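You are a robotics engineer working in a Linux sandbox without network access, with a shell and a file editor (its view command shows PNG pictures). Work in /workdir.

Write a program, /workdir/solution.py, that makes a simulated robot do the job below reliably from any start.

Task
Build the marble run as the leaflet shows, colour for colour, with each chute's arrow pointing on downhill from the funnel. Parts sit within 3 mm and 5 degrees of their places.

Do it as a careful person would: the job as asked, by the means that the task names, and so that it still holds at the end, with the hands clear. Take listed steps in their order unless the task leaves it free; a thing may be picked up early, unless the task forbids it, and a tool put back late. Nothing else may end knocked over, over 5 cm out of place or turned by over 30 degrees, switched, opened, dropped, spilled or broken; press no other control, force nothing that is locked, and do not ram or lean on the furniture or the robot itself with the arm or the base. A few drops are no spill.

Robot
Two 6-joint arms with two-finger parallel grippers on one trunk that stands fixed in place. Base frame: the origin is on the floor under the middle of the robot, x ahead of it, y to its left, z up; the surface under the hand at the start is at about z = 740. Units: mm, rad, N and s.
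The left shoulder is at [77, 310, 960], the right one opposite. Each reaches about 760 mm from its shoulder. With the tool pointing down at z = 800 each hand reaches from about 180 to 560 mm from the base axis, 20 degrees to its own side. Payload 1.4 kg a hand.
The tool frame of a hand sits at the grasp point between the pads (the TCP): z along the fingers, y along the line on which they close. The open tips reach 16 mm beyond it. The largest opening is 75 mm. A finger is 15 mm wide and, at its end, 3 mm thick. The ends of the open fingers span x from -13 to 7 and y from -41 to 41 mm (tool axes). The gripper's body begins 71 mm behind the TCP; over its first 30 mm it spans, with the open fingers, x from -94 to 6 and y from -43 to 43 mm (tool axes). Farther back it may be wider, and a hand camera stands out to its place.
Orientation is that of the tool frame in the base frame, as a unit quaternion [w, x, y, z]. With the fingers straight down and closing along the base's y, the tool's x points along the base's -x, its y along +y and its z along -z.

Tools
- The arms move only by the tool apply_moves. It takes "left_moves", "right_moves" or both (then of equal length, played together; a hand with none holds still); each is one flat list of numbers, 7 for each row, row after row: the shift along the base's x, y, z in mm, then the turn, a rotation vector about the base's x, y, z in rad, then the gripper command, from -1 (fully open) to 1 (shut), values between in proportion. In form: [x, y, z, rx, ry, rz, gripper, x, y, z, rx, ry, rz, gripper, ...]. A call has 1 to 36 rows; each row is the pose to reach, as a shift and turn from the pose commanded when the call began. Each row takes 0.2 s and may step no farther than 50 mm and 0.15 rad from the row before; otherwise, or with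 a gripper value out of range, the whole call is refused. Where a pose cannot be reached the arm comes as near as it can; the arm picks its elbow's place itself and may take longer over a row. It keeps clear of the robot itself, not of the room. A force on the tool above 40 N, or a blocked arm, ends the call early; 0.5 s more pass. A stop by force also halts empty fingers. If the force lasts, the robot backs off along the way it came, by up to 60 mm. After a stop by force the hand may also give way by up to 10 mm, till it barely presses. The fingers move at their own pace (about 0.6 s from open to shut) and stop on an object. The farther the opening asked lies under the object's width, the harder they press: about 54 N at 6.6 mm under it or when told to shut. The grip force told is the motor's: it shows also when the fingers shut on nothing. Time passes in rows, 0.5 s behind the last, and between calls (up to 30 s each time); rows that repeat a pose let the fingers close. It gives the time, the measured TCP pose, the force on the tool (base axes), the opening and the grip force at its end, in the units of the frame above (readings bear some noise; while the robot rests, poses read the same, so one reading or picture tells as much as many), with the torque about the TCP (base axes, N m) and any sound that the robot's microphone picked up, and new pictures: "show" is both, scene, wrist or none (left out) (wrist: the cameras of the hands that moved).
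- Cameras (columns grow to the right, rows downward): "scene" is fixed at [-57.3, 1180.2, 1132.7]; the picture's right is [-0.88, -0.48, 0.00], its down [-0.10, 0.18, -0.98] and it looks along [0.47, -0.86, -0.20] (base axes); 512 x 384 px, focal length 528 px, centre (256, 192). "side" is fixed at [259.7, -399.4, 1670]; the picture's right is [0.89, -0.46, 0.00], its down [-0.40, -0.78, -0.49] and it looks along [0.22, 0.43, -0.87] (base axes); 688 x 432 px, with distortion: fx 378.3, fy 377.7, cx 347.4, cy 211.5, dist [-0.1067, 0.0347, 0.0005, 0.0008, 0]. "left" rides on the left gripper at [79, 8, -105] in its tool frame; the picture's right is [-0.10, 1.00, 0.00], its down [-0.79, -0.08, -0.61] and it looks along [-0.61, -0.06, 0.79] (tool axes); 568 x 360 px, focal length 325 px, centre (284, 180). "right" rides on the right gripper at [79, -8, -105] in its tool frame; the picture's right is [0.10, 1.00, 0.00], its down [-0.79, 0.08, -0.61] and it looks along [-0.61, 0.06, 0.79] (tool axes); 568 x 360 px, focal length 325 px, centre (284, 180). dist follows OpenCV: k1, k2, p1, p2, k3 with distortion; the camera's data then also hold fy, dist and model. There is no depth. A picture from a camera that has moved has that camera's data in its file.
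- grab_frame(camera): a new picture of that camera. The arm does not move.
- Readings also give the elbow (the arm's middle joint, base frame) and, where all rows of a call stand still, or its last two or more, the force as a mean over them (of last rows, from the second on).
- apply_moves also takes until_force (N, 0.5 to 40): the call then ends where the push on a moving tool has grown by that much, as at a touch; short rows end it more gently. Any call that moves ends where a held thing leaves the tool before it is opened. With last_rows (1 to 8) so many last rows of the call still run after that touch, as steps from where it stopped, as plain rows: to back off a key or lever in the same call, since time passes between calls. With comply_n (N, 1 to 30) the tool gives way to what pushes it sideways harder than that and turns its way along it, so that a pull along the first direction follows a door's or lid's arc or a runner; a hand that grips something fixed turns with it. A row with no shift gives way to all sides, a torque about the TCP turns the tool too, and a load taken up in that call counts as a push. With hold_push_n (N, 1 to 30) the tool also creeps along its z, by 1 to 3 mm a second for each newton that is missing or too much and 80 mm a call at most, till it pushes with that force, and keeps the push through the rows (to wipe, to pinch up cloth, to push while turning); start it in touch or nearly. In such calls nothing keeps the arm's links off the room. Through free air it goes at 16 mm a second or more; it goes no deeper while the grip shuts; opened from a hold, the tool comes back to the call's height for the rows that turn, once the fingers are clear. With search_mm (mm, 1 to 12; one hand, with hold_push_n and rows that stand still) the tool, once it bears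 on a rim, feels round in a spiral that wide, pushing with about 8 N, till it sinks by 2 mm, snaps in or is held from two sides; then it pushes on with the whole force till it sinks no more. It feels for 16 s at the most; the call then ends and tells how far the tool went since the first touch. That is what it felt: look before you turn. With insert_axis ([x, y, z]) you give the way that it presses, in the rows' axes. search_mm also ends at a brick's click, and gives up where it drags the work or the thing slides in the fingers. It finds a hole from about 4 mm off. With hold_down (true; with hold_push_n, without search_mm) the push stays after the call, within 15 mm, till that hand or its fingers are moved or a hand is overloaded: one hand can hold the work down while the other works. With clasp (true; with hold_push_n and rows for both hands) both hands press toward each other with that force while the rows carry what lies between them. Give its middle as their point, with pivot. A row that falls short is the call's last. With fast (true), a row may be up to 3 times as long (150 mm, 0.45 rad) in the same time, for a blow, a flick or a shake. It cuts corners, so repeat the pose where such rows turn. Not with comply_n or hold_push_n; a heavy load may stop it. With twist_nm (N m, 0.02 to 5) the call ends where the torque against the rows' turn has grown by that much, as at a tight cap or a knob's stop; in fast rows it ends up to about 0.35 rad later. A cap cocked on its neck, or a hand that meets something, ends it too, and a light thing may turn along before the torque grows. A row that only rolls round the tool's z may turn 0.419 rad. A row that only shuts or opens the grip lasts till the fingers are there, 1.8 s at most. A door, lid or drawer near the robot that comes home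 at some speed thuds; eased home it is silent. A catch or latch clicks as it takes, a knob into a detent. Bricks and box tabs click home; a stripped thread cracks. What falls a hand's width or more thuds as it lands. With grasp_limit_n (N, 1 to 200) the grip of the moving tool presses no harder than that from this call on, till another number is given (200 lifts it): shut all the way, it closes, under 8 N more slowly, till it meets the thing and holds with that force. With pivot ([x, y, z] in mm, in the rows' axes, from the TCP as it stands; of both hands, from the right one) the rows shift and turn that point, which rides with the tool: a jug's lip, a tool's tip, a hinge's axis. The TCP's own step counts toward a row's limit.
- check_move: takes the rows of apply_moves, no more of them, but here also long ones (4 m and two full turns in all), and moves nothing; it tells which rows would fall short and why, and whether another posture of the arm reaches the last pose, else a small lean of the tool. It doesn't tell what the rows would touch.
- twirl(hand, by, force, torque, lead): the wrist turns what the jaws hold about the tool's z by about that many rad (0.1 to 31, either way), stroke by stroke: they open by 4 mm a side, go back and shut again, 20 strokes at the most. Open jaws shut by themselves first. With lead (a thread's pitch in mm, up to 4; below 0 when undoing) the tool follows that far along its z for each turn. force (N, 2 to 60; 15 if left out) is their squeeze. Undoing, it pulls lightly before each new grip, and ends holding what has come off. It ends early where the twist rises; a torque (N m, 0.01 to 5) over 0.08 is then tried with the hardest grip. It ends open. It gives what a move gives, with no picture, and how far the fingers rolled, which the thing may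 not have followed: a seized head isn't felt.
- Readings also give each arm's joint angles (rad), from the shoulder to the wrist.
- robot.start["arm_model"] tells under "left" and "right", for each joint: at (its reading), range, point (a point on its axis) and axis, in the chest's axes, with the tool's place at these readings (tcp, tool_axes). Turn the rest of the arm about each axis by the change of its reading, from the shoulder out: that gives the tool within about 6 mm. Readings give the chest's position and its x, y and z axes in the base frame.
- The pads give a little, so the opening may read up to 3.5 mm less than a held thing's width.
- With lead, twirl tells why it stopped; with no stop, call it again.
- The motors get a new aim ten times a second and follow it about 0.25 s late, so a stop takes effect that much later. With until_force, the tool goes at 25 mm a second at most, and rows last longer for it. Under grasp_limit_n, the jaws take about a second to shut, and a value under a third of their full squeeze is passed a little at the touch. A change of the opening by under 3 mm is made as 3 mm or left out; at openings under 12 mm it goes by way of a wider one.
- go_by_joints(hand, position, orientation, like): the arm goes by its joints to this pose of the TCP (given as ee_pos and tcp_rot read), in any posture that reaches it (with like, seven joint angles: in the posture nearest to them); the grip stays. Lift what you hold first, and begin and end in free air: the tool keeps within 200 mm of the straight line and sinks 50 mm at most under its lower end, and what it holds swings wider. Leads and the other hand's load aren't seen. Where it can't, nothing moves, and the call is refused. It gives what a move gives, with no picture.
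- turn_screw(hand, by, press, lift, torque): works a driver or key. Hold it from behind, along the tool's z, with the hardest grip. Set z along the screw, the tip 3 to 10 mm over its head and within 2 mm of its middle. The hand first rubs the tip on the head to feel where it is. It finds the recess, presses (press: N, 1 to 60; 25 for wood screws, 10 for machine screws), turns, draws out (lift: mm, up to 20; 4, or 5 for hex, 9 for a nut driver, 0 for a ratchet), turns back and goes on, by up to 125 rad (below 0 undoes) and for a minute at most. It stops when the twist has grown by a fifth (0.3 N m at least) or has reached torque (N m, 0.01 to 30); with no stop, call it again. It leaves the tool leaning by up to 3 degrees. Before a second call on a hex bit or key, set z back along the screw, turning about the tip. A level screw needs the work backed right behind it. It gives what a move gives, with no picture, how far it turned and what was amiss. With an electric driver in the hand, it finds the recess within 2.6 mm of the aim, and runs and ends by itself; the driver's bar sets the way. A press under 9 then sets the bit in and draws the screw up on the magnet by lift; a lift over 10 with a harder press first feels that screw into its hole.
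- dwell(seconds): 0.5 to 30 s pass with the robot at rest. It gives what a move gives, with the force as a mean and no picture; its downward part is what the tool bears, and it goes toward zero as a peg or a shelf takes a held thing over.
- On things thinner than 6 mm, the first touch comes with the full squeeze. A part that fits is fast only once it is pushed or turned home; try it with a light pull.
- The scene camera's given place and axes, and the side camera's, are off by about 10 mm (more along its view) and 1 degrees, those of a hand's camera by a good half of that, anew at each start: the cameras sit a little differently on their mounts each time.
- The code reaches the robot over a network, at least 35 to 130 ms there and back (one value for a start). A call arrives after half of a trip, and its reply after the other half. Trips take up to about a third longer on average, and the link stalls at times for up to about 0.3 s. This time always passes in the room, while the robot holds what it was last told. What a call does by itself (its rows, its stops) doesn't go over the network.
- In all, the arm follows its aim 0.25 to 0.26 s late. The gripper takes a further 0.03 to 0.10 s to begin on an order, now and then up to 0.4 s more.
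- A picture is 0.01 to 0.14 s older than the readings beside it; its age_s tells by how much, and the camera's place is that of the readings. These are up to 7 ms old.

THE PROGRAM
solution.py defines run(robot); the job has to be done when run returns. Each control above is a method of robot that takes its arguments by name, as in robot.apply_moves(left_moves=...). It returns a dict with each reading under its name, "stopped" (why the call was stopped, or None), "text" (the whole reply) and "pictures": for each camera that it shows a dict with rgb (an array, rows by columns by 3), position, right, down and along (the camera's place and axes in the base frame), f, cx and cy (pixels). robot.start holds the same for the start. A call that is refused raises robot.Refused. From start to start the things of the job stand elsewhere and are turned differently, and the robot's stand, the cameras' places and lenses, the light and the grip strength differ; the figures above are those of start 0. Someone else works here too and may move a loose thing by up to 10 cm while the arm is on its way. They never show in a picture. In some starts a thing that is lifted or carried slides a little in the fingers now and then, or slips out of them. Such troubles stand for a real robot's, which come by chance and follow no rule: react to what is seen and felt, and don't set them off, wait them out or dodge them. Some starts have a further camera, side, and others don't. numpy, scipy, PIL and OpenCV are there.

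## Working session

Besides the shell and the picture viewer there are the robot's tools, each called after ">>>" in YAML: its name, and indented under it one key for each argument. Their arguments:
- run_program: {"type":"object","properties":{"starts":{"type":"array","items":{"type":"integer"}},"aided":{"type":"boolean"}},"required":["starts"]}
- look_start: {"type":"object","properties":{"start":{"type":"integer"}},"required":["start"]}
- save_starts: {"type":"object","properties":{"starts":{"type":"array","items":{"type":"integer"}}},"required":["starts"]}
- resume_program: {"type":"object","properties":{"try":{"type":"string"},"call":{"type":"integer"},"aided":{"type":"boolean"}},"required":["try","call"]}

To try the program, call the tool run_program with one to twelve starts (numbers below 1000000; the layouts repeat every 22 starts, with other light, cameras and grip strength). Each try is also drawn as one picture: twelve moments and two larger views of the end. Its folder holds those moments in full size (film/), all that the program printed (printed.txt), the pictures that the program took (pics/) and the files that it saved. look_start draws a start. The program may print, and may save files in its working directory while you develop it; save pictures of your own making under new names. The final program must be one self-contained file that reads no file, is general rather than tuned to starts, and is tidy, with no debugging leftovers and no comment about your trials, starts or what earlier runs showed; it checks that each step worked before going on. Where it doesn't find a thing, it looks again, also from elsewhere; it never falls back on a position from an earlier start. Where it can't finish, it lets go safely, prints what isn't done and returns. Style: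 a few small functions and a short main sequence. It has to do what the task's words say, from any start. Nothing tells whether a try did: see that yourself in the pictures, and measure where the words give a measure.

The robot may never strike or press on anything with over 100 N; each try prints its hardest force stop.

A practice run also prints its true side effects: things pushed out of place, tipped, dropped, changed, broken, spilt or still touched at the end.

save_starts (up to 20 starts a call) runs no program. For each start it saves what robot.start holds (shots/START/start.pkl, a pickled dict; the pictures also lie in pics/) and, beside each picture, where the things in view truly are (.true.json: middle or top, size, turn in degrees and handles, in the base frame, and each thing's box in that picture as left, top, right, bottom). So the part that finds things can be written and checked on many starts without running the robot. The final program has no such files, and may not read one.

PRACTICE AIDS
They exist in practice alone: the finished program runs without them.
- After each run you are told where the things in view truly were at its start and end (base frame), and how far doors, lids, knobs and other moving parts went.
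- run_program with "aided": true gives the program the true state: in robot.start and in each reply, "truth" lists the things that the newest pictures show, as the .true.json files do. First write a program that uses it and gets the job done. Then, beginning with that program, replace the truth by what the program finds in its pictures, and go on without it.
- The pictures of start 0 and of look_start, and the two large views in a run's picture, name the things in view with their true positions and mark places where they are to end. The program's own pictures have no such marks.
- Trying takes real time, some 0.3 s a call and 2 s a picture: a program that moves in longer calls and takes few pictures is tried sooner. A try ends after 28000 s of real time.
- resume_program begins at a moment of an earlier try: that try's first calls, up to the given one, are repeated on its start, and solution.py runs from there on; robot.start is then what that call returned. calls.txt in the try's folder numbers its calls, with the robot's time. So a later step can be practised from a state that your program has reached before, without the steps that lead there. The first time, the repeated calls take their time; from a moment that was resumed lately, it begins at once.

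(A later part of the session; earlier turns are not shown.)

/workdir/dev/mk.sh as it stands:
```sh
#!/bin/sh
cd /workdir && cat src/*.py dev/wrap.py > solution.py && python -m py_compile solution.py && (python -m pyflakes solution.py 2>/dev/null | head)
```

```bash
cd /workdir; cat src/c_planning.py
```

```text
# ---------------------------------------------------------------- free room

CELL, ROOMY = 2.5, 40
ROOM_CORNER, ROOM_CELLS = np.array([200.0, -680.0, TABLE - 10]), np.array([280, 544, 136])


def pillars(kind, pose):
    """A thing as pillars that rise from the table: rows of x, y, top and radius."""
    drums = np.array(DRUMS[kind], float)
    level, slant = abs(pose[Z, Z]), norm(pose[:2, Z])
    middle, radius, half = moved(pose, drums[:, :3]), drums[:, 3], drums[:, 4]
    return np.c_[middle[:, :2], middle[:, Z] + half * level + radius * slant,
                 np.hypot(radius, half * slant)]


def pillar_distance(x, y, z, pillar):
    beside, above = np.hypot(x - pillar[0], y - pillar[1]) - pillar[3], z - pillar[2]
    outside = np.hypot(np.maximum(beside, 0), np.maximum(above, 0))
    return outside + np.minimum(np.maximum(beside, above), 0)


class Room:
    """The distance from any point to the table and to the things on it."""

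    def __init__(self, things):
        axes = [(ROOM_CORNER[i] + CELL * np.arange(ROOM_CELLS[i])).astype(np.float32) for i in range(3)]
        self.cells = np.full(ROOM_CELLS, ROOMY, np.int8)
        for thing in things:
            for pillar in pillars(thing.kind, thing.pose).astype(np.float32):
                reach = pillar[3] + ROOMY
                i, j = (slice(*np.searchsorted(axes[a], pillar[a] + (-reach, reach) * np.ones(2)))
                        for a in (X, Y))
                k = slice(np.searchsorted(axes[Z], pillar[2] + ROOMY))
                distance = pillar_distance(axes[X][i, None, None], axes[Y][j, None], axes[Z][k], pillar)
                self.cells[i, j, k] = np.minimum(self.cells[i, j, k], np.rint(distance))

    def from_things(self, points):
        index = np.clip(np.rint((points - ROOM_CORNER) / CELL).astype(int), 0, ROOM_CELLS - 1)
        return self.cells[index[..., X], index[..., Y], index[..., Z]].min(-1)

    def clearance(self, points):
        return np.minimum(self.from_things(points), points[..., Z].min(-1) - TABLE)


def part_points(kind):
    """Points on the outside of a part."""
    return np.vstack([lathe([(r, z - half), (r, z + half)], x, y)[::8] for x, y, z, r, half in DRUMS[kind]])


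# ---------------------------------------------------------------- grasps and routes

# Where the pads close on each kind: the lines they meet at, the width there, the opening to come
# with, the top of that stretch and, with their costs, the heights the fingertips may come down to.
Hold = namedtuple("Hold", "lines width opening top depths")
HOLDS = {
    "column": Hold([(0, 0)], 35, 54, 58, {24: 0, 36: 0.3, 46: 2, 51: 6}),
    "turret": Hold([(0, 0)], 44, 62, 30, {15: 0, 20: 0.7, 23: 3}),
    "funnel": Hold([(0, -38), (0, 38)], 4, 24, 58, {50.5: 0}),
    "chute": Hold([(-55, 0), (55, 0)], 35, 54, 58, {28: 0, 38: 0.4, 45: 1}),
}
# The heights on its axis at which a part that has fallen over is taken.
WAISTS = {"column": (26, 42), "turret": (26,), "funnel": (19,), "chute": (49,)}
HOVER, MOVE_COST, HOPELESS = 14.0, 8.0, 300.0
TIP, INWARD = FINGER[1:3].mean(0) * (1, 0, 1), np.array([-0.35, 0, -0.94])

# Ways to hold a part: the tool's poses in the part's frame, their costs and the hold they share.
Grasps = namedtuple("Grasps", "tools costs hold")
Leg = namedtuple("Leg", "cost part arm grasp hold start end place")


def near_edge(points):
    """Grows from 0 as points come near the edge of the table, or beyond it."""
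    return np.maximum(np.maximum(480 - points[..., X], abs(points[..., Y]) - 330), 0) / 50


def upright(pose):
    return pose[Z, Z] > 0.95


def grasp_from_above(hold, line, turning, depth):
    x, y, _ = moved(turning, [TIP + INWARD * min(13, 0.6 * (hold.top - depth))])[0]
    return shift((line[X] - x, line[Y] - y, depth - moved(turning, FINGER[1:3])[:, Z].min())) @ turning


@lru_cache(None)
def grasps(kind, standing):
    hold = HOLDS[kind] if standing or kind != "funnel" else HOLDS["column"]
    headings = np.radians(np.arange(0, 360, 10)) if kind == "chute" else [0.0]
    if standing:
        pitches = np.arange(10, 56, 9) if kind == "chute" else np.r_[10:46:7, 48:73:2]
        options = [(grasp_from_above(hold, line, aim(heading, np.radians(pitch)), depth),
                    cost + ((pitch - 30) / 22) ** 2 + 4 * (kind == "chute" and abs(np.cos(heading)) > 0.8))
                   for line, heading, pitch in product(hold.lines, headings, pitches)
                   for depth, cost in hold.depths.items()]
    else:
        options = [(shift((*line, waist)) @ aim(heading, pitch) @ shift(-TIP - 8 * INWARD), 0.0)
                   for line, heading, waist in product(hold.lines, headings[::3], WAISTS[kind])
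                   for pitch in np.radians(np.arange(-170, 181, 10))]
    tools, costs = map(np.array, zip(*options))
    free = clear_of_itself(kind, hold, tools)
    return Grasps(tools[free], costs[free], hold)


def clear_of_itself(kind, hold, tools):
    """Whether the hand touches the part nowhere but where it grips it."""
    mount, free = nominal_mount("left"), np.ones(len(tools), bool)
    hand = np.vstack([hand_points(mount, gap) for gap in (hold.width, hold.opening)])
    x, y, z = np.moveaxis(moved(tools, hand), -1, 0)
    for centre_x, _, centre_z, radius, half in DRUMS[kind]:
        gripped = centre_x * tools[:, X, 3] >= 1500 if kind == "chute" else radius < 23 or hold.width < 5
        distance = pillar_distance(x, y, abs(z - centre_z), (centre_x, 0, half, radius)).min(1)
        free &= gripped | (distance >= (15 if abs(centre_x) > 50 else 4))
    return free


def tool_costs(arm, tools, opening, room, caution=1):
    """The cost of working with the tool in each of these poses; infinite where it can't."""
    margin = np.minimum(arm.leeway(tools), arm.leeway(raised(tools, HOVER)))
    usable = margin > 0.04 * caution
    costs, tools = np.full(margin.shape, np.inf), tools[usable]
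    q, hand = solve_joints(arm.side, tools), moved(tools, hand_points(arm.mount, opening))
    clearance = np.min([room.from_things(hand), 1.3 * (hand[..., Z].min(-1) - TABLE),
                        room.clearance(forearm_points(arm.side, q)) - 10], 0)
    crowding = np.where(clearance >= 3 * caution, (12 / np.maximum(clearance, 1.0)) ** 2, np.inf)
    sight = moved(tools, np.linspace(arm.mount[:3, 3], (0, 0, 0), 10)[1:7])
    costs[usable] = (crowding + 6 * (room.from_things(sight) < 4) + (0.22 / margin[usable]) ** 1.5
                     + (q[:, 4] / 0.6) ** 2 + (q[:, 5] / 1.5) ** 2)
    return costs


class Stop:
    """A pose of a part, with the cost of each arm's holding it there by each grasp."""

    def __init__(self, kind, pose, ways, arms, room, place=None, turns=72):
        yaws = np.zeros(1) if kind == "chute" else np.arange(turns) * 2 * np.pi / turns
        self.pose, self.poses, self.place = pose, pose @ turn(Z, yaws), place
        costs = np.array([tool_costs(arm, self.poses[:, None] @ ways.tools, ways.hold.opening, room)
                          for arm in arms])
        self.costs, self.best = costs.min(1), costs.argmin(1)


class Mover:
    """Finds the ways to carry one part among the other things."""

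    def __init__(self, part, arms, things):
        self.part, self.arms = part, arms
        self.room = Room([thing for thing in things if thing is not part])
        self.ways = grasps(part.kind, upright(part.pose))
        if part.carrier in arms:
            self.arms, hold = [part.carrier], part.hold
            self.ways = Grasps(inverse(part.local)[None], np.zeros(1), hold)
        self.start = self.stop(part.pose)
        if part.carrier in arms:
            self.start.costs[:] = 0

    def stop(self, pose, place=None, turns=72):
        stop = Stop(self.part.kind, pose, self.ways, self.arms, self.room, place, turns)
        if place and self.room.from_things(moved(pose, FEET[place.kind] + (0, 0, SPIGOT + 8))) <= 0:
            stop.costs += np.inf
        return stop

    def leg(self, start, end):
        """The cheapest way to carry the part from one stop to another in one grasp."""
        costs = start.costs + end.costs + self.ways.costs + MOVE_COST + near_edge(end.pose[:3, 3])
        best = arm, grasp = np.unravel_index(np.argmin(costs), costs.shape)
        return Leg(costs[best], self.part, self.arms[arm], self.ways.tools[grasp], self.ways.hold,
                   start.poses[start.best[best]], end.poses[end.best[best]], end.place)

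    def spots(self, attitude=np.eye(4), avoid=()):
        """Stops on the open table in front of the robot, clear of the points to avoid."""
        kind, stops = self.part.kind, []
        yaws = np.arange(0, 360, 360 if kind != "chute" and upright(attitude) else 30)
        for yaw in np.radians(yaws):
            poses = (shift(grid(np.arange(430, 611, 30), np.arange(-390, 421, 30), (0,)))
                     @ turn(Z, yaw) @ on_table(kind, attitude @ shift((0, 0, -29))))
            points = moved(poses, part_points(kind))
            free = (self.room.from_things(points) >= 22) & (points[..., X].min(-1) > 385)
            for point in avoid:
                free &= norm(points[..., :2] - point[:2], axis=-1).min(-1) > 25
            chosen = poses[free][::free.sum() // (80 if len(yaws) == 1 else 16) + 1]
            stops += [self.stop(pose, None, 24) for pose in chosen]
        return stops

    def best(self, routes):
        return min(routes, key=total, default=[self.leg(self.start, self.start)._replace(cost=np.inf)])

    def aside(self, avoid=()):
        """The cheapest legs that stand the part on the open table, turning it lying if need be."""
        spots = self.spots(avoid=avoid)
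        legs = self.best([self.leg(self.start, spot)] for spot in spots)
        if upright(self.part.pose) or total(legs) < 4 * MOVE_COST:
            return legs
        middles = self.spots(FALLEN[self.part.kind][0], avoid)
        return self.best([legs] + [[self.leg(self.start, middle), self.leg(middle, spot)]
                                   for middle in middles for spot in spots[::4]])

    def route(self, goal, place, perches=()):
        """The cheapest legs to a place, by way of the table or of another place if need be."""
        if not upright(self.part.pose):
            return self.aside()
        end = self.stop(goal, place)
        legs = [self.leg(self.start, end)]
        if total(legs) < 2.6 * MOVE_COST or np.isinf([self.start.costs.min(), end.costs.min()]).any():
            return legs
        middles = self.spots() + [self.stop(*perch) for perch in perches]
        return self.best([legs] + [[self.leg(self.start, middle), self.leg(middle, end)]
                                   for middle in middles])


def total(legs):
    return min(sum(leg.cost for leg in legs), HOPELESS)


def taken_up(leg):
    """Points of the room that the hand and the part take up at both ends of a leg."""
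    hand = moved(leg.grasp, hand_points(leg.arm.mount, leg.hold.opening))
    return np.vstack([moved(leg.start, hand), moved(leg.end, np.vstack([hand, part_points(leg.part.kind)]))])


class Planner:
    """Chooses the next leg."""

    def __init__(self, world):
        self.world, self.arms = world, world.arms

    def open_places(self):
        """The places still empty in the first step of the leaflet that isn't finished."""
        empty = ([place for place in step if not self.world.seated(place)] for step in LEAFLET)
        return next((places for places in empty if places), [])

    def route(self, part, place, things):
        perches = [(self.world.goal(other), other) for other in self.open_places()
                   if other[:2] == place[:2] and other != place]
        return Mover(part, self.arms, things).route(self.world.goal(place), place, perches)

    def cost_later(self, part):
        """What it will cost to bring a part to the last place of its kind, when the run has grown."""
        world = self.world
        last = world.empty_places(part.colour, part.kind)[-1]
        before, after = PLACES[:PLACES.index(last)], PLACES[PLACES.index(last):]
        things = [world.base] + [Thing(*place[:2], world.goal(place)) for place in before]
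        things += [thing for thing in world.loose()
                   if any(place[:2] == (thing.colour, thing.kind) != last[:2] for place in after)]
        return total(Mover(part, self.arms, things).route(world.goal(last), last))

    def make_way(self, part, place, cost):
        """Legs that take a loose thing out of the way of a part, if that is worth it."""
        loose = [thing for thing in self.world.loose() if thing is not part]
        ideal = self.route(part, place, [thing for thing in self.world.things if thing not in loose])
        if total(ideal) > cost - 3 * MOVE_COST:
            return None
        needed = taken_up(ideal[0])
        blockers = sorted(loose, key=lambda thing: Room([thing]).from_things(needed))
        for thing in blockers[:3]:
            if Room([thing]).from_things(needed) < 10:
                legs = Mover(thing, self.arms, self.world.things).aside(needed[needed[:, Z] < TABLE + 80])
                if total(legs) + total(ideal) < cost:
                    return legs
        return None

    def legs_for(self, place):
        """The way to fill a place, with the part that would suffer most from being left for later."""
        step = next(step for step in LEAFLET if place in step)
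        parts = [part for part in self.world.parts(*place[:2])
                 if part.place is None or part.place in step[step.index(place):]]
        options = []
        for part in parts:
            legs = self.route(part, place, self.world.things)
            cost = total(legs) + (MOVE_COST if part.place else 0)
            if cost > 4.5 * MOVE_COST and (way := self.make_way(part, place, cost)):
                legs, cost = way, total(way) + 3 * MOVE_COST
            if total(legs) < HOPELESS:
                spare = len(parts) > 1 and len(self.world.empty_places(*place[:2])) > 1
                later = self.cost_later(part) if spare and not part.place else 2 * MOVE_COST
                options.append((cost - 0.9 * later, legs))
        return min(options, key=lambda option: option[0], default=(0, None))[1]

    def next_leg(self):
        for place in self.open_places():
            if legs := self.legs_for(place):
                return legs[0]
        raise Trouble("no part can be brought to its place")

    def way_out(self, part):
        """A leg that gets rid of a held part: to the table if it can, else to an open place."""
        mover = Mover(part, self.arms, self.world.things)
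        stops = mover.spots(part.pose @ shift(-part.pose[:3, 3] @ part.pose[:3, :3]) if not upright(part.pose) else np.eye(4))
        stops += [mover.stop(self.world.goal(place), place) for place in self.open_places()
                  if place[:2] == (part.colour, part.kind)]
        legs = [mover.leg(mover.start, stop) for stop in stops]
        return min(legs, key=lambda leg: leg.cost + 30 * bool(leg.place) + norm(leg.end[:3, 3] - part.pose[:3, 3]) / 100)


# ---------------------------------------------------------------- ways through the air

def between(first, last):
    count = int(abs(last - first).max() / 0.025) + 2
    return np.linspace(first, last, count)


def climb(arm, pose, height, retreat):
    """Joint angles for rising from a pose, as upright as the reach allows, then drawing in."""
    bend = min(bend_of(arm.joints_for(pose)), 0.45)
    poses = shift(np.linspace((0, 0, 0), (0, 0, height), int(height / 8) + 1)) @ pose
    inward = (shoulder(arm.side) - pose[:3, 3]) * (1, 1, 0)
    drawn = shift(np.linspace((0, 0, 0), retreat * inward / norm(inward), retreat // 10 + 1))
    return arm.joints_for(np.concatenate([poses, drawn @ poses[-1]]), bend)


def clearances(arm, path, points, room):
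    poses = arm.pose_at(path)
    return np.minimum(room.clearance(moved(poses, points)),
                      room.clearance(forearm_points(arm.side, solve_joints(arm.side, poses))))


def toil(arm, path, points, room):
    """The length of a path, each stretch counting the more the closer it passes by something."""
    steps = norm(np.diff(arm.pose_at(path)[:, :3, 3], axis=0), axis=1) + 60 * norm(np.diff(path, axis=0), axis=1)
    low = moved(arm.pose_at(path), points)[..., Z].min(-1) < TABLE + 72
    close = (ROOMY / np.clip(clearances(arm, path, points, room), 0.5, ROOMY)) ** 3
    return steps @ (1 + 6 * low + close)[1:]


def way(arm, goal, points, room):
    """The joint angles on the best way to a pose: up, across and down."""
    ends, paths = (arm.pose, goal), []
    lowest = min(pose[Z, 3] for pose in ends)
    for lift, *retreats in product((0, 20, 40, 65, 95, 130, 170, 220, 280, 340), (0, 80), (0, 80)):
        up, down = (climb(arm, pose, max(lowest + lift - pose[Z, 3], 0), retreat)
                    for pose, retreat in zip(ends, retreats))
        paths.append(np.vstack([up, between(up[-1], down[-1]), down[::-1]]))
    return min(paths, key=lambda path: toil(arm, path, points, room))
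```

```bash
cd /workdir; cat src/d_arm.py src/e_main.py
```

```text
# ---------------------------------------------------------------- moving an arm

SHOULDER, WRIST = 1, 3
# How far the joints' readings may be off.
JOINT_ERROR = np.radians([0.6, 0.6, 0.6, 3.3, 1.2, 2.6])
# How far each joint trails its command going up and going down, and how that grows with the reach.
LAGS = np.array([[5.2, 5, 6.5, 11, 7, 5.5], [5.2, 4, 11, 11, 7, 5.5]]) / 1000
LAGS_BY_REACH = np.outer([18e-6, 30e-6], np.eye(6)[SHOULDER])
# The least step that each joint takes, and the step not worth taking.
LEAST_STEP, STILL = np.array([[4, 6, 6, 5, 5, 5], [2, 4, 4, 3, 3, 3]]) / 1000


class Trouble(Exception):
    """A step did not go as planned."""


class Arm:
    """One arm: its readings, the estimate of their error (a shift, and an angle for each joint)
    and its motions."""

    carrier = None

    def __init__(self, robot, side):
        self.robot, self.side = robot, side
        self.mount, self.located, self.parked = nominal_mount(side), False, False
        self.error, self.change = np.zeros(9), np.zeros(9)
        self.read(robot.start)
        self.command = self.last_look = self.reading
        self.grip = -1.0

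    def read(self, reply):
        """Takes the joint readings, refined by the finer reading of the tool's position."""
        s, self.angles = SIDES[self.side], reply[f"{self.side}_joint angles"]
        q = np.delete(self.angles, 2) - np.pi / 2 * np.array([0, 0, 1, 1, 1, 0])
        q = q * (-s, 1, 1, 1, s, s)
        position = tool_pose(self.side, q)[:3, 3]
        rows = jacobian(self.side, q, position)[:3]
        missing = reply[f"{self.side}_ee_pos"] - position
        self.reading = q + rows.T @ np.linalg.solve(rows @ rows.T + 1e4 * np.eye(3), missing)
        self.gap = reply[f"{self.side}_finger_gap"]
        self.correct(0)

    def correct(self, change):
        self.error = self.error + change
        self.pose = self.pose_at(self.reading)

    def pose_at(self, q):
        return shift(self.error[:3]) @ tool_pose(self.side, q + self.error[3:])

    def readings_at(self, pose, least_bend=LEAST_BEND):
        return solve_joints(self.side, shift(-self.error[:3]) @ pose, least_bend) - self.error[3:]

    def joints_for(self, pose, least_bend=LEAST_BEND):
        """The readings at which the hand has a pose, or comes nearest without locking the elbow."""
        slack = bend_of(self.reading) ** 2 - bend_of(solve_joints(self.side, self.pose)) ** 2
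        least_bend = max(least_bend, 0.15 + 0.8 * np.clip(slack, 0, 0.4))
        return np.clip(self.readings_at(pose, least_bend), LIMITS[0] + 0.02, LIMITS[1] - 0.02)

    def leeway(self, pose):
        """How far the joints stay from their limits, allowing for the reach the error costs."""
        real, read = solve_joints(self.side, pose), self.readings_at(pose)
        lost = 1.8 * np.maximum(bend_of(real) ** 2 - bend_of(read) ** 2, 0)
        return np.min([leeway(real), leeway(read), bend_of(real) - LEAST_BEND - lost], 0)

    def jacobian(self, point):
        return jacobian(self.side, self.reading + self.error[3:], point - self.error[:3])

    def motion(self):
        """The twist about the origin that each element of a correction gives the hand."""
        return np.hstack([np.eye(6, 3), self.jacobian(np.zeros(3))])

    def spread(self, q, level, turns):
        """The covariance of errors that shift the hand, or turn the joints about its place at q."""
        rows = jacobian(self.side, q, tool_pose(self.side, q)[:3, 3])[:3]
        modes = np.block([[level * np.eye(3), -rows * turns], [np.zeros((6, 3)), np.diag(turns)]])
        return modes @ modes.T

    def first_spread(self):
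        usual = solve_joints(self.side, stance(self.side, 0, 400, 850, 0.1))
        return self.spread(usual, 3, JOINT_ERROR)

    def drift(self):
        """The covariance by which the error may have changed since the last picture."""
        both, self.last_look = np.array([self.last_look, self.reading]), self.reading
        travel = norm(both[1] - both[0])
        level = 0.3 + 2 * min(travel, 0.8) + 3 * np.ptp(stretch(both))
        play = np.diag(np.r_[0, 0, 0, 1, 2, 1, 0, 0, 0] * 0.0015 * min(50 * travel, 1)) ** 2
        return play + self.spread(self.reading, level, np.full(6, 0.001 + 0.004 * min(travel, 1)))

    def anchor(self):
        """Makes the pose that is read the commanded one."""
        pose, self.command = tool_pose(self.side, self.reading), self.reading
        quaternion = np.roll(Rotation.from_matrix(pose[:3, :3]).as_quat(), 1)
        self.read(self.robot.go_by_joints(hand=self.side, position=pose[:3, 3].tolist(),
                                          orientation=quaternion.tolist(), like=list(self.angles)))

    def send(self, commands, **options):
        """Commands a row for each set of joint angles, and returns the reply."""
        commands = short_steps(self.side, np.vstack([self.command, np.clip(commands, *LIMITS)]))
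        for rows in np.split(commands, range(34, len(commands), 34)):
            origin = tool_pose(self.side, self.command)
            moves = [(*difference(pose, origin), self.grip) for pose in tool_pose(self.side, rows)]
            options[f"{self.side}_moves"] = np.ravel(moves).tolist()
            reply = self.robot.apply_moves(**options)
            self.read(reply)
            self.command = rows[-1]
            if reply["stopped"]:
                self.anchor()
                raise Trouble(reply["stopped"])
        return reply

    def picture(self):
        return self.send([self.command], show="wrist")["pictures"][self.side]["rgb"]

    def open(self, gap):
        self.grip = 1 - 2 * gap / 75
        self.send([self.command] * 3)

    def follow(self, path):
        """Runs through joint angles, each joint commanded ahead by what its friction holds back."""
        start, rows, self.parked = self.reading, [], False
        moving, way = abs(path - start).max(0) > STILL, np.zeros(6)
        for step, q in zip(np.diff(np.vstack([start, path]), axis=0), path):
            way = np.where(moving & (abs(step) > 4e-4), np.sign(step), way)
            reach = norm((tool_pose(self.side, q)[:3, 3] - shoulder(self.side))[:2])
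            up, down = LAGS + reach * LAGS_BY_REACH
            rows.append(q + (up - down) / 2 + way * (up + down) / 2)
        self.send(rows)

    def run(self, path, pace):
        """Follows a path at so many mm a row, easing in and out, and slower where it stretches."""
        path = np.vstack([self.reading, path])
        steps = norm(np.diff(tool_pose(self.side, path)[:, :3, 3], axis=0), axis=1)
        done = np.cumsum(steps) - steps / 2
        pace = np.minimum(pace, np.sqrt(9 + 8 * np.minimum(done, steps.sum() - done)))
        rows = np.max([steps / pace, norm(np.diff(path, axis=0), axis=1) / 0.09,
                       11 * abs(np.diff(stretch(path)))], 0)
        times = np.r_[0, np.cumsum(rows + 1e-6)]
        ticks = np.linspace(0, times[-1], int(times[-1]) + 2)[1:]
        self.follow(np.transpose([np.interp(ticks, times, angles) for angles in path.T]))

    def line(self, *poses, pace=8):
        """Moves the hand in straight lines through the poses."""
        path, start = [], self.pose
        for pose in poses:
            change = difference(pose, start)
            for share in np.linspace(0, 1, int(norm(change[:3]) / 3) + 3)[1:]:
                path.append(twist(share * change * (0, 0, 0, 1, 1, 1)) @ start)
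                path[-1][:3, 3] = start[:3, 3] + share * change[:3]
            start = pose
        self.run(self.joints_for(np.array(path)), pace)

    def misses(self, goal, points, weights):
        """How far points of the tool frame are from their goals, and how the joints move them."""
        here = moved(self.pose, points)
        rows = np.vstack([self.jacobian(point)[:3] for point in here]) * weights.reshape(-1, 1)
        return ((moved(goal, points) - here) * weights).ravel(), rows

    def nudge(self, error, rows):
        """Lessens an error by a step of as few joints as will do. Tells whether one would."""
        options = []
        for chosen in map(np.array, product((0, 1), repeat=6)):
            some = rows * chosen
            step = np.linalg.solve(some.T @ some + 400 * np.eye(6), some.T @ error)
            step = np.sign(step.round(6)) * np.maximum(abs(step), LEAST_STEP)
            scatter = norm(some * 0.4 * LEAST_STEP)
            options.append((np.hypot(norm(error - rows @ step), scatter), step))
        step = min(options, key=lambda option: option[0])[1]
        if step.any():
            self.follow(self.reading + np.array([step, step]))
        return step.any()

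    def dip(self, point, depth):
        """Lowers a point by the shoulder alone, so that no other joint's friction comes in."""
        angle = -depth / self.jacobian(point)[Z, SHOULDER]
        self.run([self.reading + angle * np.eye(6)[SHOULDER]], 3)


def short_steps(side, path):
    """The joint angles after the first, with more between them where a row would be too long."""
    poses = tool_pose(side, path)
    steps = np.array([difference(*pair) for pair in zip(poses[1:], poses)])
    counts = np.maximum(norm(steps[:, :3], axis=1) / 46, norm(steps[:, 3:], axis=1) / 0.135)
    return np.vstack([np.linspace(first, last, int(count) + 2)[1:]
                      for first, last, count in zip(path, path[1:], counts)])


def stretch(q):
    """Grows as the elbow straightens, and with it the arm's give, which takes time to settle."""
    return 1 / (bend_of(q) + 0.1)


def stance(side, heading, reach, height, pitch):
    """A pose of the hand by the arm's heading inward, its reach, its height and its pitch."""
    heading = -SIDES[side] * heading
    x, y, _ = shoulder(side)
    position = x + reach * np.cos(heading), y + reach * np.sin(heading), height
    return shift(position) @ aim(heading, pitch)


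# ---------------------------------------------------------------- building

# Poses to look from: the arm's heading inward, its reach, the height and the pitch of the hand.
OVERVIEWS = [(0.6, 400, 1010, 0.09), (0, 290, 1030, 0.09)]
FURTHER_VIEWS = [(0.3, 420, 1010, 0.3), (0.85, 330, 1030, 0), (-0.3, 380, 1000, 0.1),
                 (0.3, 300, 1000, -0.25), (0.15, 450, 980, 0.2), (0.6, 420, 1050, 0.4)]
INSPECTION, PARKING = (0.45, 400, 990, 0.55), (-0.5, 280, 1000, 0.1)
# How far beyond a hole to aim, try by try: the camera tells distance worst.
AIMS = (-0.6, -0.6, 1.8, -2.8, 3.6)
ATTEMPTS = 45


def tips_height(pose):
    return moved(pose, both_fingers(FINGER[1:3], 50))[:, Z].min()


def top_of(part):
    return pillars(part.kind, part.pose)[:, Z].max()


def reachable(arm, tool, height):
    """The pose tool(height), or as much lower as the arm's reach asks."""
    heights = np.r_[np.arange(height, HOVER, -2), min(height, HOVER)]
    return tool(next((h for h in heights if arm.leeway(tool(h)) > 0.06), heights[-1]))


class Builder:
    """Carries the parts to their places, looking before and after each step."""

    def __init__(self, robot):
        self.robot, self.arms = robot, [Arm(robot, side) for side in SIDES]
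        self.world = World(self.arms)
        self.planner = Planner(self.world)

    def look(self, arm):
        self.world.update(View(arm, arm.picture()))

    def load(self, arm):
        return next((thing for thing in self.world.things if thing.carrier is arm), None)

    def room(self, *without):
        return Room([thing for thing in self.world.things
                     if thing.carrier not in self.arms and thing not in without])

    def travel(self, arm, goal):
        """Takes the hand and its load to a pose through the air, the other arm out of the way."""
        for other in self.arms:
            if other is not arm and not other.parked:
                self.park(other)
        self.fly(arm, goal)

    def fly(self, arm, goal):
        points, load, room = hand_points(arm.mount, arm.gap), self.load(arm), self.room()
        if load is not None:
            points = np.vstack([points, moved(load.local, part_points(load.kind))])
        path = way(arm, goal, points, room)
        arm.run(path, np.clip(clearances(arm, path, points, room), 8, 32))

    def park(self, arm):
        self.fly(arm, stance(arm.side, *PARKING))
        arm.parked = True

    def rise(self, arm, level):
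        """Lifts the fingertips above a level, or as far as the arm reaches."""
        start, height = arm.pose, level + 6 - tips_height(arm.pose)
        if height > 0:
            arm.line(reachable(arm, lambda lift: raised(start, lift), height))

    def look_from(self, arm, view):
        self.travel(arm, stance(arm.side, *view))
        if arm.grip < 1:
            arm.open(0)
        self.look(arm)

    def survey(self):
        """Finds out how each camera sits on its hand, and takes a first look at the table."""
        for arm in self.arms:
            arm.anchor()
        for arm in self.arms:
            shots = [(arm.gap, self.robot.start["pictures"][arm.side]["rgb"])]
            arm.open(0)
            self.travel(arm, stance(arm.side, *OVERVIEWS[0]))
            rgb = arm.picture()
            arm.mount = find_mount(arm.side, shots + [(arm.gap, rgb)])
            self.world.update(View(arm, rgb))
            self.look_from(arm, OVERVIEWS[1])

    def search(self):
        """Looks from one place after another till the base and all the parts are found."""
        arms = sorted(self.arms, key=lambda arm: arm.parked)
        for views, arm in product((FURTHER_VIEWS[:2] + OVERVIEWS, FURTHER_VIEWS[2:]), arms):
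            for view in views:
                if self.world.complete() and all(arm.located for arm in arms):
                    return
                self.look_from(arm, view)

    def approach(self, leg, tool, height):
        """Comes to tool(height), and looks first from where the hand and its load have room to be off."""
        arm, loaded = leg.arm, leg.part.carrier is leg.arm
        if not loaded:
            arm.open(leg.hold.opening)
        points = hand_points(arm.mount, arm.gap)
        for _ in range(4):
            lift, room = 0, self.room()
            if not near(arm.pose, tool(height), 75, 0.15) or norm((arm.pose - tool(0))[:2, 3]) > 15:
                lifts = range(30 if loaded and leg.part.kind == "chute" else 0, 61, 10)
                lift = next((lift for lift in lifts if room.clearance(moved(tool(height + lift), points)) >= 12), 0)
            self.travel(arm, reachable(arm, tool, height + lift))
            self.look(arm)
            if tool_costs(arm, tool(0)[None], leg.hold.opening, self.room(leg.part), 0)[0] == np.inf:
                raise Trouble(f"there is no room for the hand at the {leg.part}")
            if near(arm.pose, reachable(arm, tool, height), 14, 0.15):
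                return
        raise Trouble(f"the hand does not get to the {leg.part}")

    def home_in(self, arm, misses, tolerance):
        """Looks and corrects till misses(), the errors and how the joints change them, is small."""
        for _ in range(4):
            self.look(arm)
            if norm(misses()[0]) < 1.3 * tolerance:
                return
            for nudges in range(4):
                if norm(misses()[0]) < tolerance or not arm.nudge(*misses()):
                    break
            if not nudges:
                return

    def pick(self, leg):
        """Grips a part and lifts it clear."""
        arm, part, hold, world, perch = leg.arm, leg.part, leg.hold, self.world, leg.part.place
        pads = moved(leg.grasp, [TIP + 8 * INWARD])[0]
        grip = (*min(hold.lines, key=lambda line: norm(line - pads[:2])), pads[Z])

        def tool(height=0.0):
            pose = turned_like(part.kind, part.pose, leg.start)
            if part not in world.things or part.place != perch or not near(pose, leg.start, 14, 0.2):
                raise Trouble(f"the {part} is not where it was")
            return raised(pose @ leg.grasp, height)

        depth, count = top_of(part) - tips_height(tool()), len(world.things)
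        depth = min(depth, 16) if part.kind == "turret" and upright(part.pose) else depth
        self.approach(leg, tool, depth + 18)
        if part.seen < world.pictures:
            arm.line(tool(depth + 6))
            self.look(arm)
        if part.seen < world.pictures:
            world.forget(part)
        if len(world.things) < count:
            raise Trouble("a part is not where it was")
        arm.line(tool(depth + 6), tool(1))
        points, weights = moved(inverse(leg.grasp), [grip]), np.array([[1, 1, 0.6]])
        self.home_in(arm, lambda: arm.misses(tool(), points, weights), 1.4)
        if not near(arm.pose, tool(), 4.5, 0.12):
            raise Trouble(f"the hand does not get to the {part}")
        arm.open(0)
        if abs(arm.gap - hold.width) > 3.5:
            arm.open(hold.opening)
            raise Trouble(f"the fingers did not close on the {part}")
        world.take(part, arm, hold, grip)
        arm.line(raised(arm.pose, HOVER + 4))
        self.look(arm)

    def tool_for(self, leg, goal):
        """The hand's pose by the height of the held part above goal()."""
        kind, model = leg.part.kind, inverse(leg.grasp)

        def tool(height):
            held = turned_like(kind, leg.part.local, model)
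            return raised(turned_like(kind, goal(), leg.end), height) @ inverse(held)
        return tool

    def set_down(self, leg):
        """Stands the held part on the table."""
        tool, leg.part.rim = self.tool_for(leg, lambda: leg.end), TABLE
        self.approach(leg, tool, 22)
        for depth in (1, 4):
            leg.arm.line(tool(-depth), pace=5)
            self.look(leg.arm)
            if leg.arm.pose[Z, 3] < tool(2)[Z, 3]:
                return

    def plug_in(self, leg):
        """Lines the held part up over its place and lowers it in, aiming anew where it sticks."""
        arm, part = leg.arm, leg.part
        tool = self.tool_for(leg, lambda: self.world.goal(leg.place))
        self.approach(leg, tool, SPIGOT + 22)
        part.rim = leg.end[Z, 3] + SPIGOT
        for beyond in AIMS:
            self.enter(arm, part, tool, beyond)
            arm.line(shift(tool(-1.5)[:3, 3] - arm.pose[:3, 3]) @ arm.pose, pace=4)
            self.look(arm)
            feet = moved(inverse(self.world.goal(leg.place)) @ part.pose, FEET[part.kind])
            if feet[:, Z].max() < 5:
                return
            arm.line(reachable(arm, lambda lift: raised(arm.pose, lift), 16))
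        raise Trouble(f"the {part} does not go down")

    def enter(self, arm, part, tool, beyond):
        """Brings the feet onto the arc on which the shoulder alone takes them into their holes."""
        feet = FEET[part.kind]
        weights = np.repeat([(1, 1, 0.7), (0.2, 0.2, 0)], len(feet), 0) / np.sqrt(len(feet))
        outward = (arm.pose[:3, 3] - shoulder(arm.side)) * (1, 1, 0)
        aimed = shift(beyond * unit(outward))

        def misses():
            points = moved(part.local, np.vstack([feet, feet + (0, 0, 50)]))
            error, rows = arm.misses(aimed @ tool(SPIGOT - 0.5), points, weights)
            arc = rows[:, SHOULDER] / norm(rows[:, SHOULDER])
            return error - arc * (arc @ error), rows - np.outer(arc, arc @ rows)

        slope = arm.jacobian(part.pose[:3, 3])[:3, SHOULDER]
        arm.line(shift(7 * slope / slope[Z]) @ aimed @ tool(SPIGOT))
        self.home_in(arm, misses, 0.75)
        arm.dip(part.pose[:3, 3], arm.pose[Z, 3] - tool(SPIGOT - 4)[Z, 3])

    def deliver(self, leg):
        """Puts the held part down at the end of a leg, looks how it stands and rises from it."""
        arm, part = leg.arm, leg.part
        if leg.place:
            self.plug_in(leg)
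        else:
            self.set_down(leg)
        top = top_of(part)
        self.world.let_go(part, leg.place)
        arm.open(leg.hold.opening)
        self.look(arm)
        self.rise(arm, top)

    def free_hands(self):
        """After trouble: puts down what a hand still holds, and lifts the hand clear."""
        for arm in self.arms:
            part = self.load(arm)
            if part is not None and arm.gap < part.hold.width / 2:
                self.world.forget(part)
            elif part is not None:
                self.deliver(self.planner.way_out(part))
            elif not arm.parked:
                self.rise(arm, TABLE + 70)

    def inspect(self):
        """Looks at the finished run with both cameras. Tells whether all is still in place."""
        for arm in sorted(self.arms, key=lambda arm: arm.parked):
            self.look_from(arm, INSPECTION)
        return not self.planner.open_places()

    def build(self):
        troubled = False
        for _ in range(ATTEMPTS):
            try:
                if troubled:
                    self.free_hands()
                troubled = False
                self.search()
                if not self.planner.open_places() and self.inspect():
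                    return
                leg = self.planner.next_leg()
                self.pick(leg)
                self.deliver(leg)
            except (Trouble, self.robot.Refused) as trouble:
                print("Trying again:", trouble)
                troubled = True


def run(robot):
    builder = Builder(robot)
    builder.survey()
    builder.build()
    for arm in builder.arms:
        builder.park(arm)
    for place in PLACES:
        if not builder.world.seated(place):
            print(f"Not done: the {place.colour} {place.kind} on the {' and '.join(place.towers)} tower")
```

```bash
cd /workdir; cat dev/wrap.py
```

```text
# ================= development wrapper
import os, pickle, time, traceback
np.set_printoptions(precision=1, suppress=True, linewidth=220)
LOG = []; EV = open('ev.txt', 'w') if not globals().get('OFFLINE') else __import__('sys').stdout
def ev(*a): print(*a, file=EV, flush=True)
class Rec:
    def __init__(s, robot):
        s.r = robot; s.start = robot.start; s.Refused = robot.Refused; s.n = 0; s.keep('start', {}, robot.start)
    def keep(s, name, kw, o):
        s.last = o; c = dict(o)
        if 'pictures' in c: c['pictures'] = {k: dict(v, rgb=cv2.imencode('.png', v['rgb'])[1]) for k, v in c['pictures'].items() if k in SIDES}
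        LOG.append((name, kw, c))
    def __getattr__(s, name):
        def call(**kw):
            o = getattr(s.r, name)(**kw); s.n += 1; s.keep(name, kw, o)
            extra = [l for l in o['text'].split('\n') if l and not l.startswith(('time', 'left_', 'right_', 'chest', 'left joints', 'right joints'))]
            extra = [l for l in extra if 'picture' not in l and '.png' not in l]
            if extra or o['stopped']: ev('   ! call', s.n, o['stopped'], extra)
            return o
        return call
def overlay(view, things, text):
    view.draw(things); im = (255 * view.light[:, :, ::-1] ** (1 / 2.2)).astype(np.uint8).copy()
    for t in things:
        o = view.outline(t); d, f = view.edges(o, 3)
        for p, ok in zip(o.pixels, f & (abs(d) < 1.6)): im[int(p[1] + .5), int(p[0] + .5)] = (255, 255, 0) if ok else (0, 0, 255)
    im = np.ascontiguousarray(im[::-1, ::-1]); cv2.putText(im, text, (3, 14), 0, .5, (255, 255, 255)); return im
def brief(t): return '%s(%d,%d,%d%s)' % (t, *t.pose[:3, 3], '' if t.pose[2, 2] > .998 else ' tilt%d' % np.degrees(np.arccos(t.pose[2, 2])))
def truth_of(w, t):
    T = [u for u in w.arms[0].robot.last.get('truth', []) if u['name'] == str(t) or (t.kind == 'base' and 'base' in u['name'])]
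    return min(T, key=lambda u: norm(u['centre'] - moved(t.pose, [(0, 0, 29)])[0])) if T else None
_update = World.update
def update(w, view):
    a = view.arm; p0 = a.pose.copy(); before = {t: (t.pose.copy(), brief(t), t.place) for t in w.things}; t0 = time.process_time(); _update(w, view); dt = time.process_time() - t0
    d = difference(a.pose, p0); view.draw(w.things); M = [(t, view.match(t)) for t in w.things]
    notes = ['+' + brief(t) for t in w.things if t not in before] + ['-' + v[1] for t, v in before.items() if t not in w.things]
    notes += ['~%s>%s' % (before[t][1], brief(t)) for t in w.things if t in before and t.carrier is not a and (norm(t.pose[:3, 3] - before[t][0][:3, 3]) > 4 or t.place != before[t][2] or (t.kind == 'chute' and t.pose[:3, 0] @ before[t][0][:3, 0] < .99))]
    notes += ['?%s a%d v%.2f f%.2f s%.2f' % (t, m.area, m.share, m.fill, m.support) for t, m in M if judged(m) and m.support < .6]
    for t, m in M:
        if t.carrier is a:
            c = difference(t.local, inverse(p0) @ before[t][0]) if t in before else np.zeros(6)
            notes.append('held s%.2f chg %.1fmm %.1fdeg' % (m.support, norm(c[:3]), np.degrees(norm(c[3:5] if t.kind != 'chute' else c[3:]))))
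            u, b = truth_of(w, t), truth_of(w, w.base)
            if u and b and u['tilt'] < 10:
                B = shift((*b['centre'][:2], 740)) @ turn(Z, np.radians(b['yaw'])); e = moved(inverse(w.base.pose) @ t.pose, [(0, 0, 28 if t.kind in ('turret',) else 29)])[0] - moved(inverse(B), [u['centre']])[0]
                notes.append('viserr %s' % e)
    ev('  look %d (call %d) %s %.1fs corr %s %.1fdeg' % (w.pictures, a.robot.n, a.side[0], dt, d[:3], np.degrees(norm(d[3:]))), *notes)
    if not globals().get('OFFLINE'): cv2.imwrite('v%03d.jpg' % w.pictures, overlay(view, w.things, '%d %s' % (w.pictures, a.side)))
    elif 'IMS' in globals(): IMS[w.pictures] = overlay(view, w.things, '%d %s' % (w.pictures, a.side))
World.update = update
CTL = []
_follow = Arm.follow
def follow(a, path):
    q0, c0 = a.reading, a.command; _follow(a, path); CTL.append(dict(side=a.side, q0=q0, c0=c0, path=path, c=a.command, q=a.reading, call=a.robot.n))
    ev('    move %d rows %s err %s bend %.2f' % (len(path), a.pose_at(path[-1])[:3, 3] - a.pose_at(q0)[:3, 3], a.pose[:3, 3] - a.pose_at(path[-1])[:3, 3], bend_of(a.reading)))
Arm.follow = follow
def traced(cls, name, say):
    f = getattr(cls, name)
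    def g(s, *a, **k):
        r = f(s, *a, **k); say(s, r, *a, **k); return r
    setattr(cls, name, g)
EVENTS = []
_take, _let_go = World.take, World.let_go
def take(w, part, arm, hold, grip): ev('   arrow %.0f' % part.arrow) if part.kind == 'chute' else 0; EVENTS.append(('take', arm.robot.n, arm.side, str(part), part.pose, grip[:2])); _take(w, part, arm, hold, grip)
def let_go(w, part, place): EVENTS.append(('let_go', part.carrier.robot.n, part.carrier.side, place and tuple(place))); _let_go(w, part, place)
World.take, World.let_go = take, let_go
traced(World, 'forget', lambda w, r, t: t.carrier in w.arms and EVENTS.append(('forget', t.carrier.robot.n, t.carrier.side)))
traced(World, 'update', lambda w, r, v: EVENTS.append(('look', v.arm.robot.n, v.arm.side, v.arm.mount, next((t.rim for t in w.things if t.carrier is v.arm),740))))
def say_plan(p, leg, *a):
    T = leg.start @ leg.grasp; E = leg.end @ leg.grasp; rb = leg.arm.robot
    ev('PLAN t%.0f call %d' % (rb.last['time'], rb.n), brief(leg.part), leg.arm.side, 'cost %.0f pitch %d z %d' % (leg.cost, np.degrees(np.arccos(-leg.grasp[2, 2])), leg.grasp[2, 3]), 'to', leg.end[:3, 3], leg.place and leg.place[2:], 'margins %.2f %.2f' % (leg.arm.leeway(T), leg.arm.leeway(E)))
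traced(Planner, 'next_leg', say_plan)
traced(Planner, 'way_out', say_plan)
traced(Builder, 'home_in', lambda b, r, arm, misses, tol: ev('   homed %.1f' % norm(misses()[0]), misses()[0][:6]))
traced(Builder, 'pick', lambda b, r, leg: ev('   picked gap', leg.arm.gap))
def say_carry(b, r, leg):
    part, place = leg.part, leg.place
    ev('   CARRIED', brief(part), 'seated' if part.place else 'NOT SEATED' if place else 'staged', (inverse(b.world.base.pose @ seat(place)) @ part.pose)[:3, 3] if place else '')
traced(Builder, 'deliver', say_carry)
traced(Builder, 'survey', lambda b, r: ev('errors', *[np.r_[a.error[:3], np.degrees(a.error[3:])] for a in b.arms], len(b.world.things)))
_tinit = Trouble.__init__
def tinit(s, *a): ev('TROUBLE', *a); _tinit(s, *a)
Trouble.__init__ = tinit
_free = Builder.free_hands
def free_hands(b):
    b.troubles = getattr(b, 'troubles', 0) + 1
    if b.troubles > int(globals().get('MAXT', 6)): raise SystemError('too many troubles')
    return _free(b)
Builder.free_hands = free_hands
_run = run
def run(robot):
    r = Rec(robot); t0 = time.time()
    try: _run(r)
    except Exception: ev(traceback.format_exc()); print(traceback.format_exc()[-600:])
    finally:
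        print('calls', r.n, 'robot time', r.last.get('time'), 'real %.0f cpu %.0f' % (time.time() - t0, time.process_time()))
        if not globals().get('OFFLINE'): pickle.dump(LOG, open('log.pkl', 'wb')); pickle.dump(CTL, open('ctl.pkl', 'wb')); pickle.dump(EVENTS, open('events.pkl', 'wb'))
```

```bash
cd /workdir; sh dev/mk.sh; wc -l solution.py
```

```text
1869 solution.py
```

>>> run_program:
  starts: [3,5,6,7]
  aided: true

```text
start 3: the program ran to its end; ended at 808 s after 469 calls; force stops 0; side effects: none; picture: runs/022_start3/film.png
truly, at the start (base frame, mm): marble run base middle [571.0, 51.0, 755.0], turned -91.0 degrees; red column middle [484.0, 225.0, 769.0], turned -100.0 degrees; red column middle [723.0, 21.0, 769.0], turned -65.0 degrees; red column middle [539.0, 400.0, 769.0], turned -111.0 degrees; blue column middle [499.0, -85.0, 769.0], turned -78.0 degrees; blue column middle [476.0, 289.0, 769.0], turned -106.0 degrees; yellow column middle [515.0, -310.0, 769.0], turned -68.0 degrees; green column middle [544.0, 223.0, 769.0], turned -101.0 degrees; orange chute middle [612.0, 307.0, 769.0], turned -99.0 degrees; purple chute middle [534.0, -196.0, 769.0], turned 84.0 degrees; teal chute middle [600.0, -210.0, 769.0], turned -87.0 degrees; yellow funnel middle [723.0, 270.0, 768.0], turned -76.0 degrees; pink turret middle [406.0, -162.0, 768.0], turned -94.0 degrees; pink turret middle [540.0, 290.0, 768.0], turned -90.0 degrees; pink turret middle [701.0, -218.0, 768.0], turned -92.0 degrees
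truly, at the end (base frame, mm): marble run base middle [574.0, 49.0, 755.0], turned -90.0 degrees; red column middle [629.0, 105.0, 885.0], turned -101.0 degrees; red column middle [629.0, 105.0, 789.0], turned -59.0 degrees; red column middle [629.0, 105.0, 837.0], turned -141.0 degrees; blue column middle [629.0, -6.0, 789.0], turned -55.0 degrees; blue column middle [629.0, -6.0, 837.0], turned -124.0 degrees; yellow column middle [519.0, -5.0, 789.0], turned -33.0 degrees; green column middle [519.0, 105.0, 789.0], turned -107.0 degrees; orange chute middle [629.0, 50.0, 933.0], turned -89.0 degrees; purple chute middle [575.0, -5.0, 885.0], turned 179.0 degrees; teal chute middle [519.0, 50.0, 837.0], turned 90.0 degrees; yellow funnel middle [629.0, 106.0, 980.0], turned -90.0 degrees; pink turret middle [630.0, -5.0, 980.0], turned -62.0 degrees; pink turret middle [519.0, 105.0, 884.0], turned -111.0 degrees; pink turret middle [520.0, -4.0, 932.0], turned -66.0 degrees
Trying again: the purple chute is not where it was
calls 469 robot time 807.7 real 570 cpu 68

start 5: the program ran to its end; ended at 790 s after 456 calls; force stops 0; side effects: none; picture: runs/022_start5/film.png
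truly, at the start (base frame, mm): marble run base middle [592.0, -7.0, 755.0], turned -94.0 degrees; red column middle [421.0, 116.0, 769.0], turned -84.0 degrees; red column middle [684.0, -181.0, 769.0], turned -117.0 degrees; red column middle [517.0, 318.0, 769.0], turned -105.0 degrees; blue column middle [414.0, -55.0, 769.0], turned -85.0 degrees; blue column middle [454.0, 284.0, 769.0], turned -115.0 degrees; yellow column middle [409.0, -307.0, 769.0], turned -94.0 degrees; green column middle [500.0, 152.0, 769.0], turned -76.0 degrees; orange chute middle [616.0, 219.0, 769.0], turned -98.0 degrees; purple chute middle [533.0, -231.0, 769.0], turned 83.0 degrees; teal chute middle [609.0, -198.0, 769.0], turned -92.0 degrees; yellow funnel middle [709.0, 202.0, 768.0], turned -71.0 degrees; pink turret middle [445.0, -242.0, 768.0], turned -64.0 degrees; pink turret middle [501.0, 219.0, 768.0], turned -81.0 degrees; pink turret middle [683.0, -248.0, 768.0], turned -75.0 degrees
truly, at the end (base frame, mm): marble run base middle [649.0, 32.0, 755.0], turned -94.0 degrees; red column middle [707.0, 83.0, 789.0], turned -74.0 degrees; red column middle [707.0, 84.0, 837.0], turned -79.0 degrees; red column middle [707.0, 84.0, 885.0], turned -133.0 degrees; blue column middle [701.0, -26.0, 789.0], turned -94.0 degrees; blue column middle [701.0, -27.0, 837.0], turned -147.0 degrees; yellow column middle [591.0, -20.0, 789.0], turned -71.0 degrees; green column middle [598.0, 90.0, 789.0], turned -76.0 degrees; orange chute middle [616.0, 219.0, 769.0], turned -98.0 degrees; purple chute middle [645.0, -23.0, 885.0], turned 176.0 degrees; teal chute middle [594.0, 36.0, 837.0], turned 86.0 degrees; yellow funnel middle [709.0, 202.0, 768.0], turned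 -71.0 degrees; pink turret middle [445.0, -242.0, 768.0], turned -64.0 degrees; pink turret middle [501.0, 219.0, 768.0], turned -81.0 degrees; pink turret middle [683.0, -248.0, 768.0], turned -75.0 degrees; leaflet middle [919.0, -102.0, 873.0], turned -72.0 degrees
Trying again: the red column does not go down
Trying again: no part can be brought to its place
Trying again: no part can be brought to its place
Trying again: no part can be brought to its place
Trying again: no part can be brought to its place
Trying again: no part can be brought to its place
Trying again: no part can be brought to its place
Traceback (most recent call last):
  File "solution.py", line 1865, in run
    try: _run(r)
         ~~~~^^^
  File "solution.py", line 1766, in run
    builder.build()
    ~~~~~~~~~~~~~^^
  File "solution.py", line 1750, in build
    self.free_hands()
    ~~~~~~~~~~~~~~~^^
  File "solution.py", line 1859, in free_hands
    if b.troubles > int(globals().get('MAXT', 6)): raise SystemError('too many troubles')
                                                   ^^^^^^^^^^^^^^^^^^^^^^^^^^^^^^^^^^^^^^
SystemError: too many troubles

calls 456 robot time 789.7 real 463 cpu 57

start 6: the program ran to its end; ended at 866 s after 493 calls; force stops 0; side effects: none; picture: runs/022_start6/film.png
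truly, at the start (base frame, mm): marble run base middle [626.0, 50.0, 755.0], turned -110.0 degrees; red column middle [462.0, 239.0, 769.0], turned -88.0 degrees; red column middle [749.0, -110.0, 769.0], turned -80.0 degrees; red column middle [475.0, 378.0, 769.0], turned -91.0 degrees; blue column middle [446.0, -25.0, 769.0], turned -61.0 degrees; blue column middle [415.0, 319.0, 769.0], turned -76.0 degrees; yellow column middle [424.0, -265.0, 769.0], turned -82.0 degrees; green column middle [457.0, 150.0, 769.0], turned -80.0 degrees; orange chute middle [615.0, 269.0, 769.0], turned -94.0 degrees; purple chute middle [536.0, -206.0, 769.0], turned 103.0 degrees; teal chute middle [619.0, -173.0, 769.0], turned -80.0 degrees; yellow funnel middle [700.0, 277.0, 768.0], turned -101.0 degrees; pink turret middle [424.0, -162.0, 768.0], turned -104.0 degrees; pink turret middle [553.0, 232.0, 768.0], turned -89.0 degrees; pink turret middle [772.0, -194.0, 768.0], turned -64.0 degrees
truly, at the end (base frame, mm): marble run base middle [629.0, 51.0, 755.0], turned -111.0 degrees; red column middle [700.0, 83.0, 789.0], turned -102.0 degrees; red column middle [700.0, 82.0, 885.0], turned -50.0 degrees; red column middle [700.0, 82.0, 837.0], turned -122.0 degrees; blue column middle [661.0, -21.0, 789.0], turned -71.0 degrees; blue column middle [661.0, -20.0, 837.0], turned -100.0 degrees; yellow column middle [558.0, 18.0, 789.0], turned -51.0 degrees; green column middle [597.0, 122.0, 789.0], turned -80.0 degrees; orange chute middle [681.0, 31.0, 933.0], turned -111.0 degrees; purple chute middle [609.0, 0.0, 885.0], turned 158.0 degrees; teal chute middle [577.0, 71.0, 837.0], turned 69.0 degrees; yellow funnel middle [701.0, 81.0, 980.0], turned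 -115.0 degrees; pink turret middle [558.0, 20.0, 932.0], turned -86.0 degrees; pink turret middle [597.0, 122.0, 884.0], turned -105.0 degrees; pink turret middle [660.0, -20.0, 980.0], turned -49.0 degrees
Trying again: there is no room for the hand at the yellow column
calls 493 robot time 866.1 real 576 cpu 78

start 7: the program ran to its end; ended at 927 s after 572 calls; force stops 0; side effects: none; picture: runs/022_start7/film.png
truly, at the start (base frame, mm): marble run base middle [546.0, 67.0, 755.0], turned -99.0 degrees; red column middle [406.0, 228.0, 769.0], turned -117.0 degrees; red column middle [692.0, -113.0, 769.0], turned -103.0 degrees; red column middle [526.0, 397.0, 769.0], turned -85.0 degrees; blue column middle [456.0, -100.0, 769.0], turned -63.0 degrees; blue column middle [473.0, 329.0, 769.0], turned -83.0 degrees; yellow column middle [436.0, -260.0, 769.0], turned -66.0 degrees; green column middle [472.0, 226.0, 769.0], turned -89.0 degrees; orange chute middle [622.0, 269.0, 769.0], turned -96.0 degrees; purple chute middle [539.0, -163.0, 769.0], turned 87.0 degrees; teal chute middle [614.0, -225.0, 769.0], turned -90.0 degrees; yellow funnel middle [708.0, 234.0, 768.0], turned -86.0 degrees; pink turret middle [467.0, -166.0, 768.0], turned -101.0 degrees; pink turret middle [547.0, 309.0, 768.0], turned -77.0 degrees; pink turret middle [753.0, -189.0, 768.0], turned -110.0 degrees
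truly, at the end (base frame, mm): marble run base middle [553.0, 65.0, 755.0], turned -98.0 degrees; red column middle [614.0, 112.0, 789.0], turned -128.0 degrees; red column middle [613.0, 112.0, 885.0], turned -93.0 degrees; red column middle [614.0, 112.0, 837.0], turned -115.0 degrees; blue column middle [600.0, 4.0, 789.0], turned -43.0 degrees; blue column middle [600.0, 4.0, 837.0], turned -119.0 degrees; yellow column middle [491.0, 18.0, 789.0], turned -34.0 degrees; green column middle [506.0, 127.0, 789.0], turned -98.0 degrees; orange chute middle [607.0, 58.0, 933.0], turned -96.0 degrees; purple chute middle [546.0, 11.0, 885.0], turned 173.0 degrees; teal chute middle [498.0, 73.0, 837.0], turned 82.0 degrees; yellow funnel middle [613.0, 113.0, 980.0], turned -104.0 degrees; pink turret middle [491.0, 17.0, 932.0], turned -92.0 degrees; pink turret middle [506.0, 127.0, 884.0], turned -93.0 degrees; pink turret middle [601.0, 4.0, 980.0], turned -94.0 degrees
Trying again: the orange chute does not go down
calls 572 robot time 926.9 real 673 cpu 77
```

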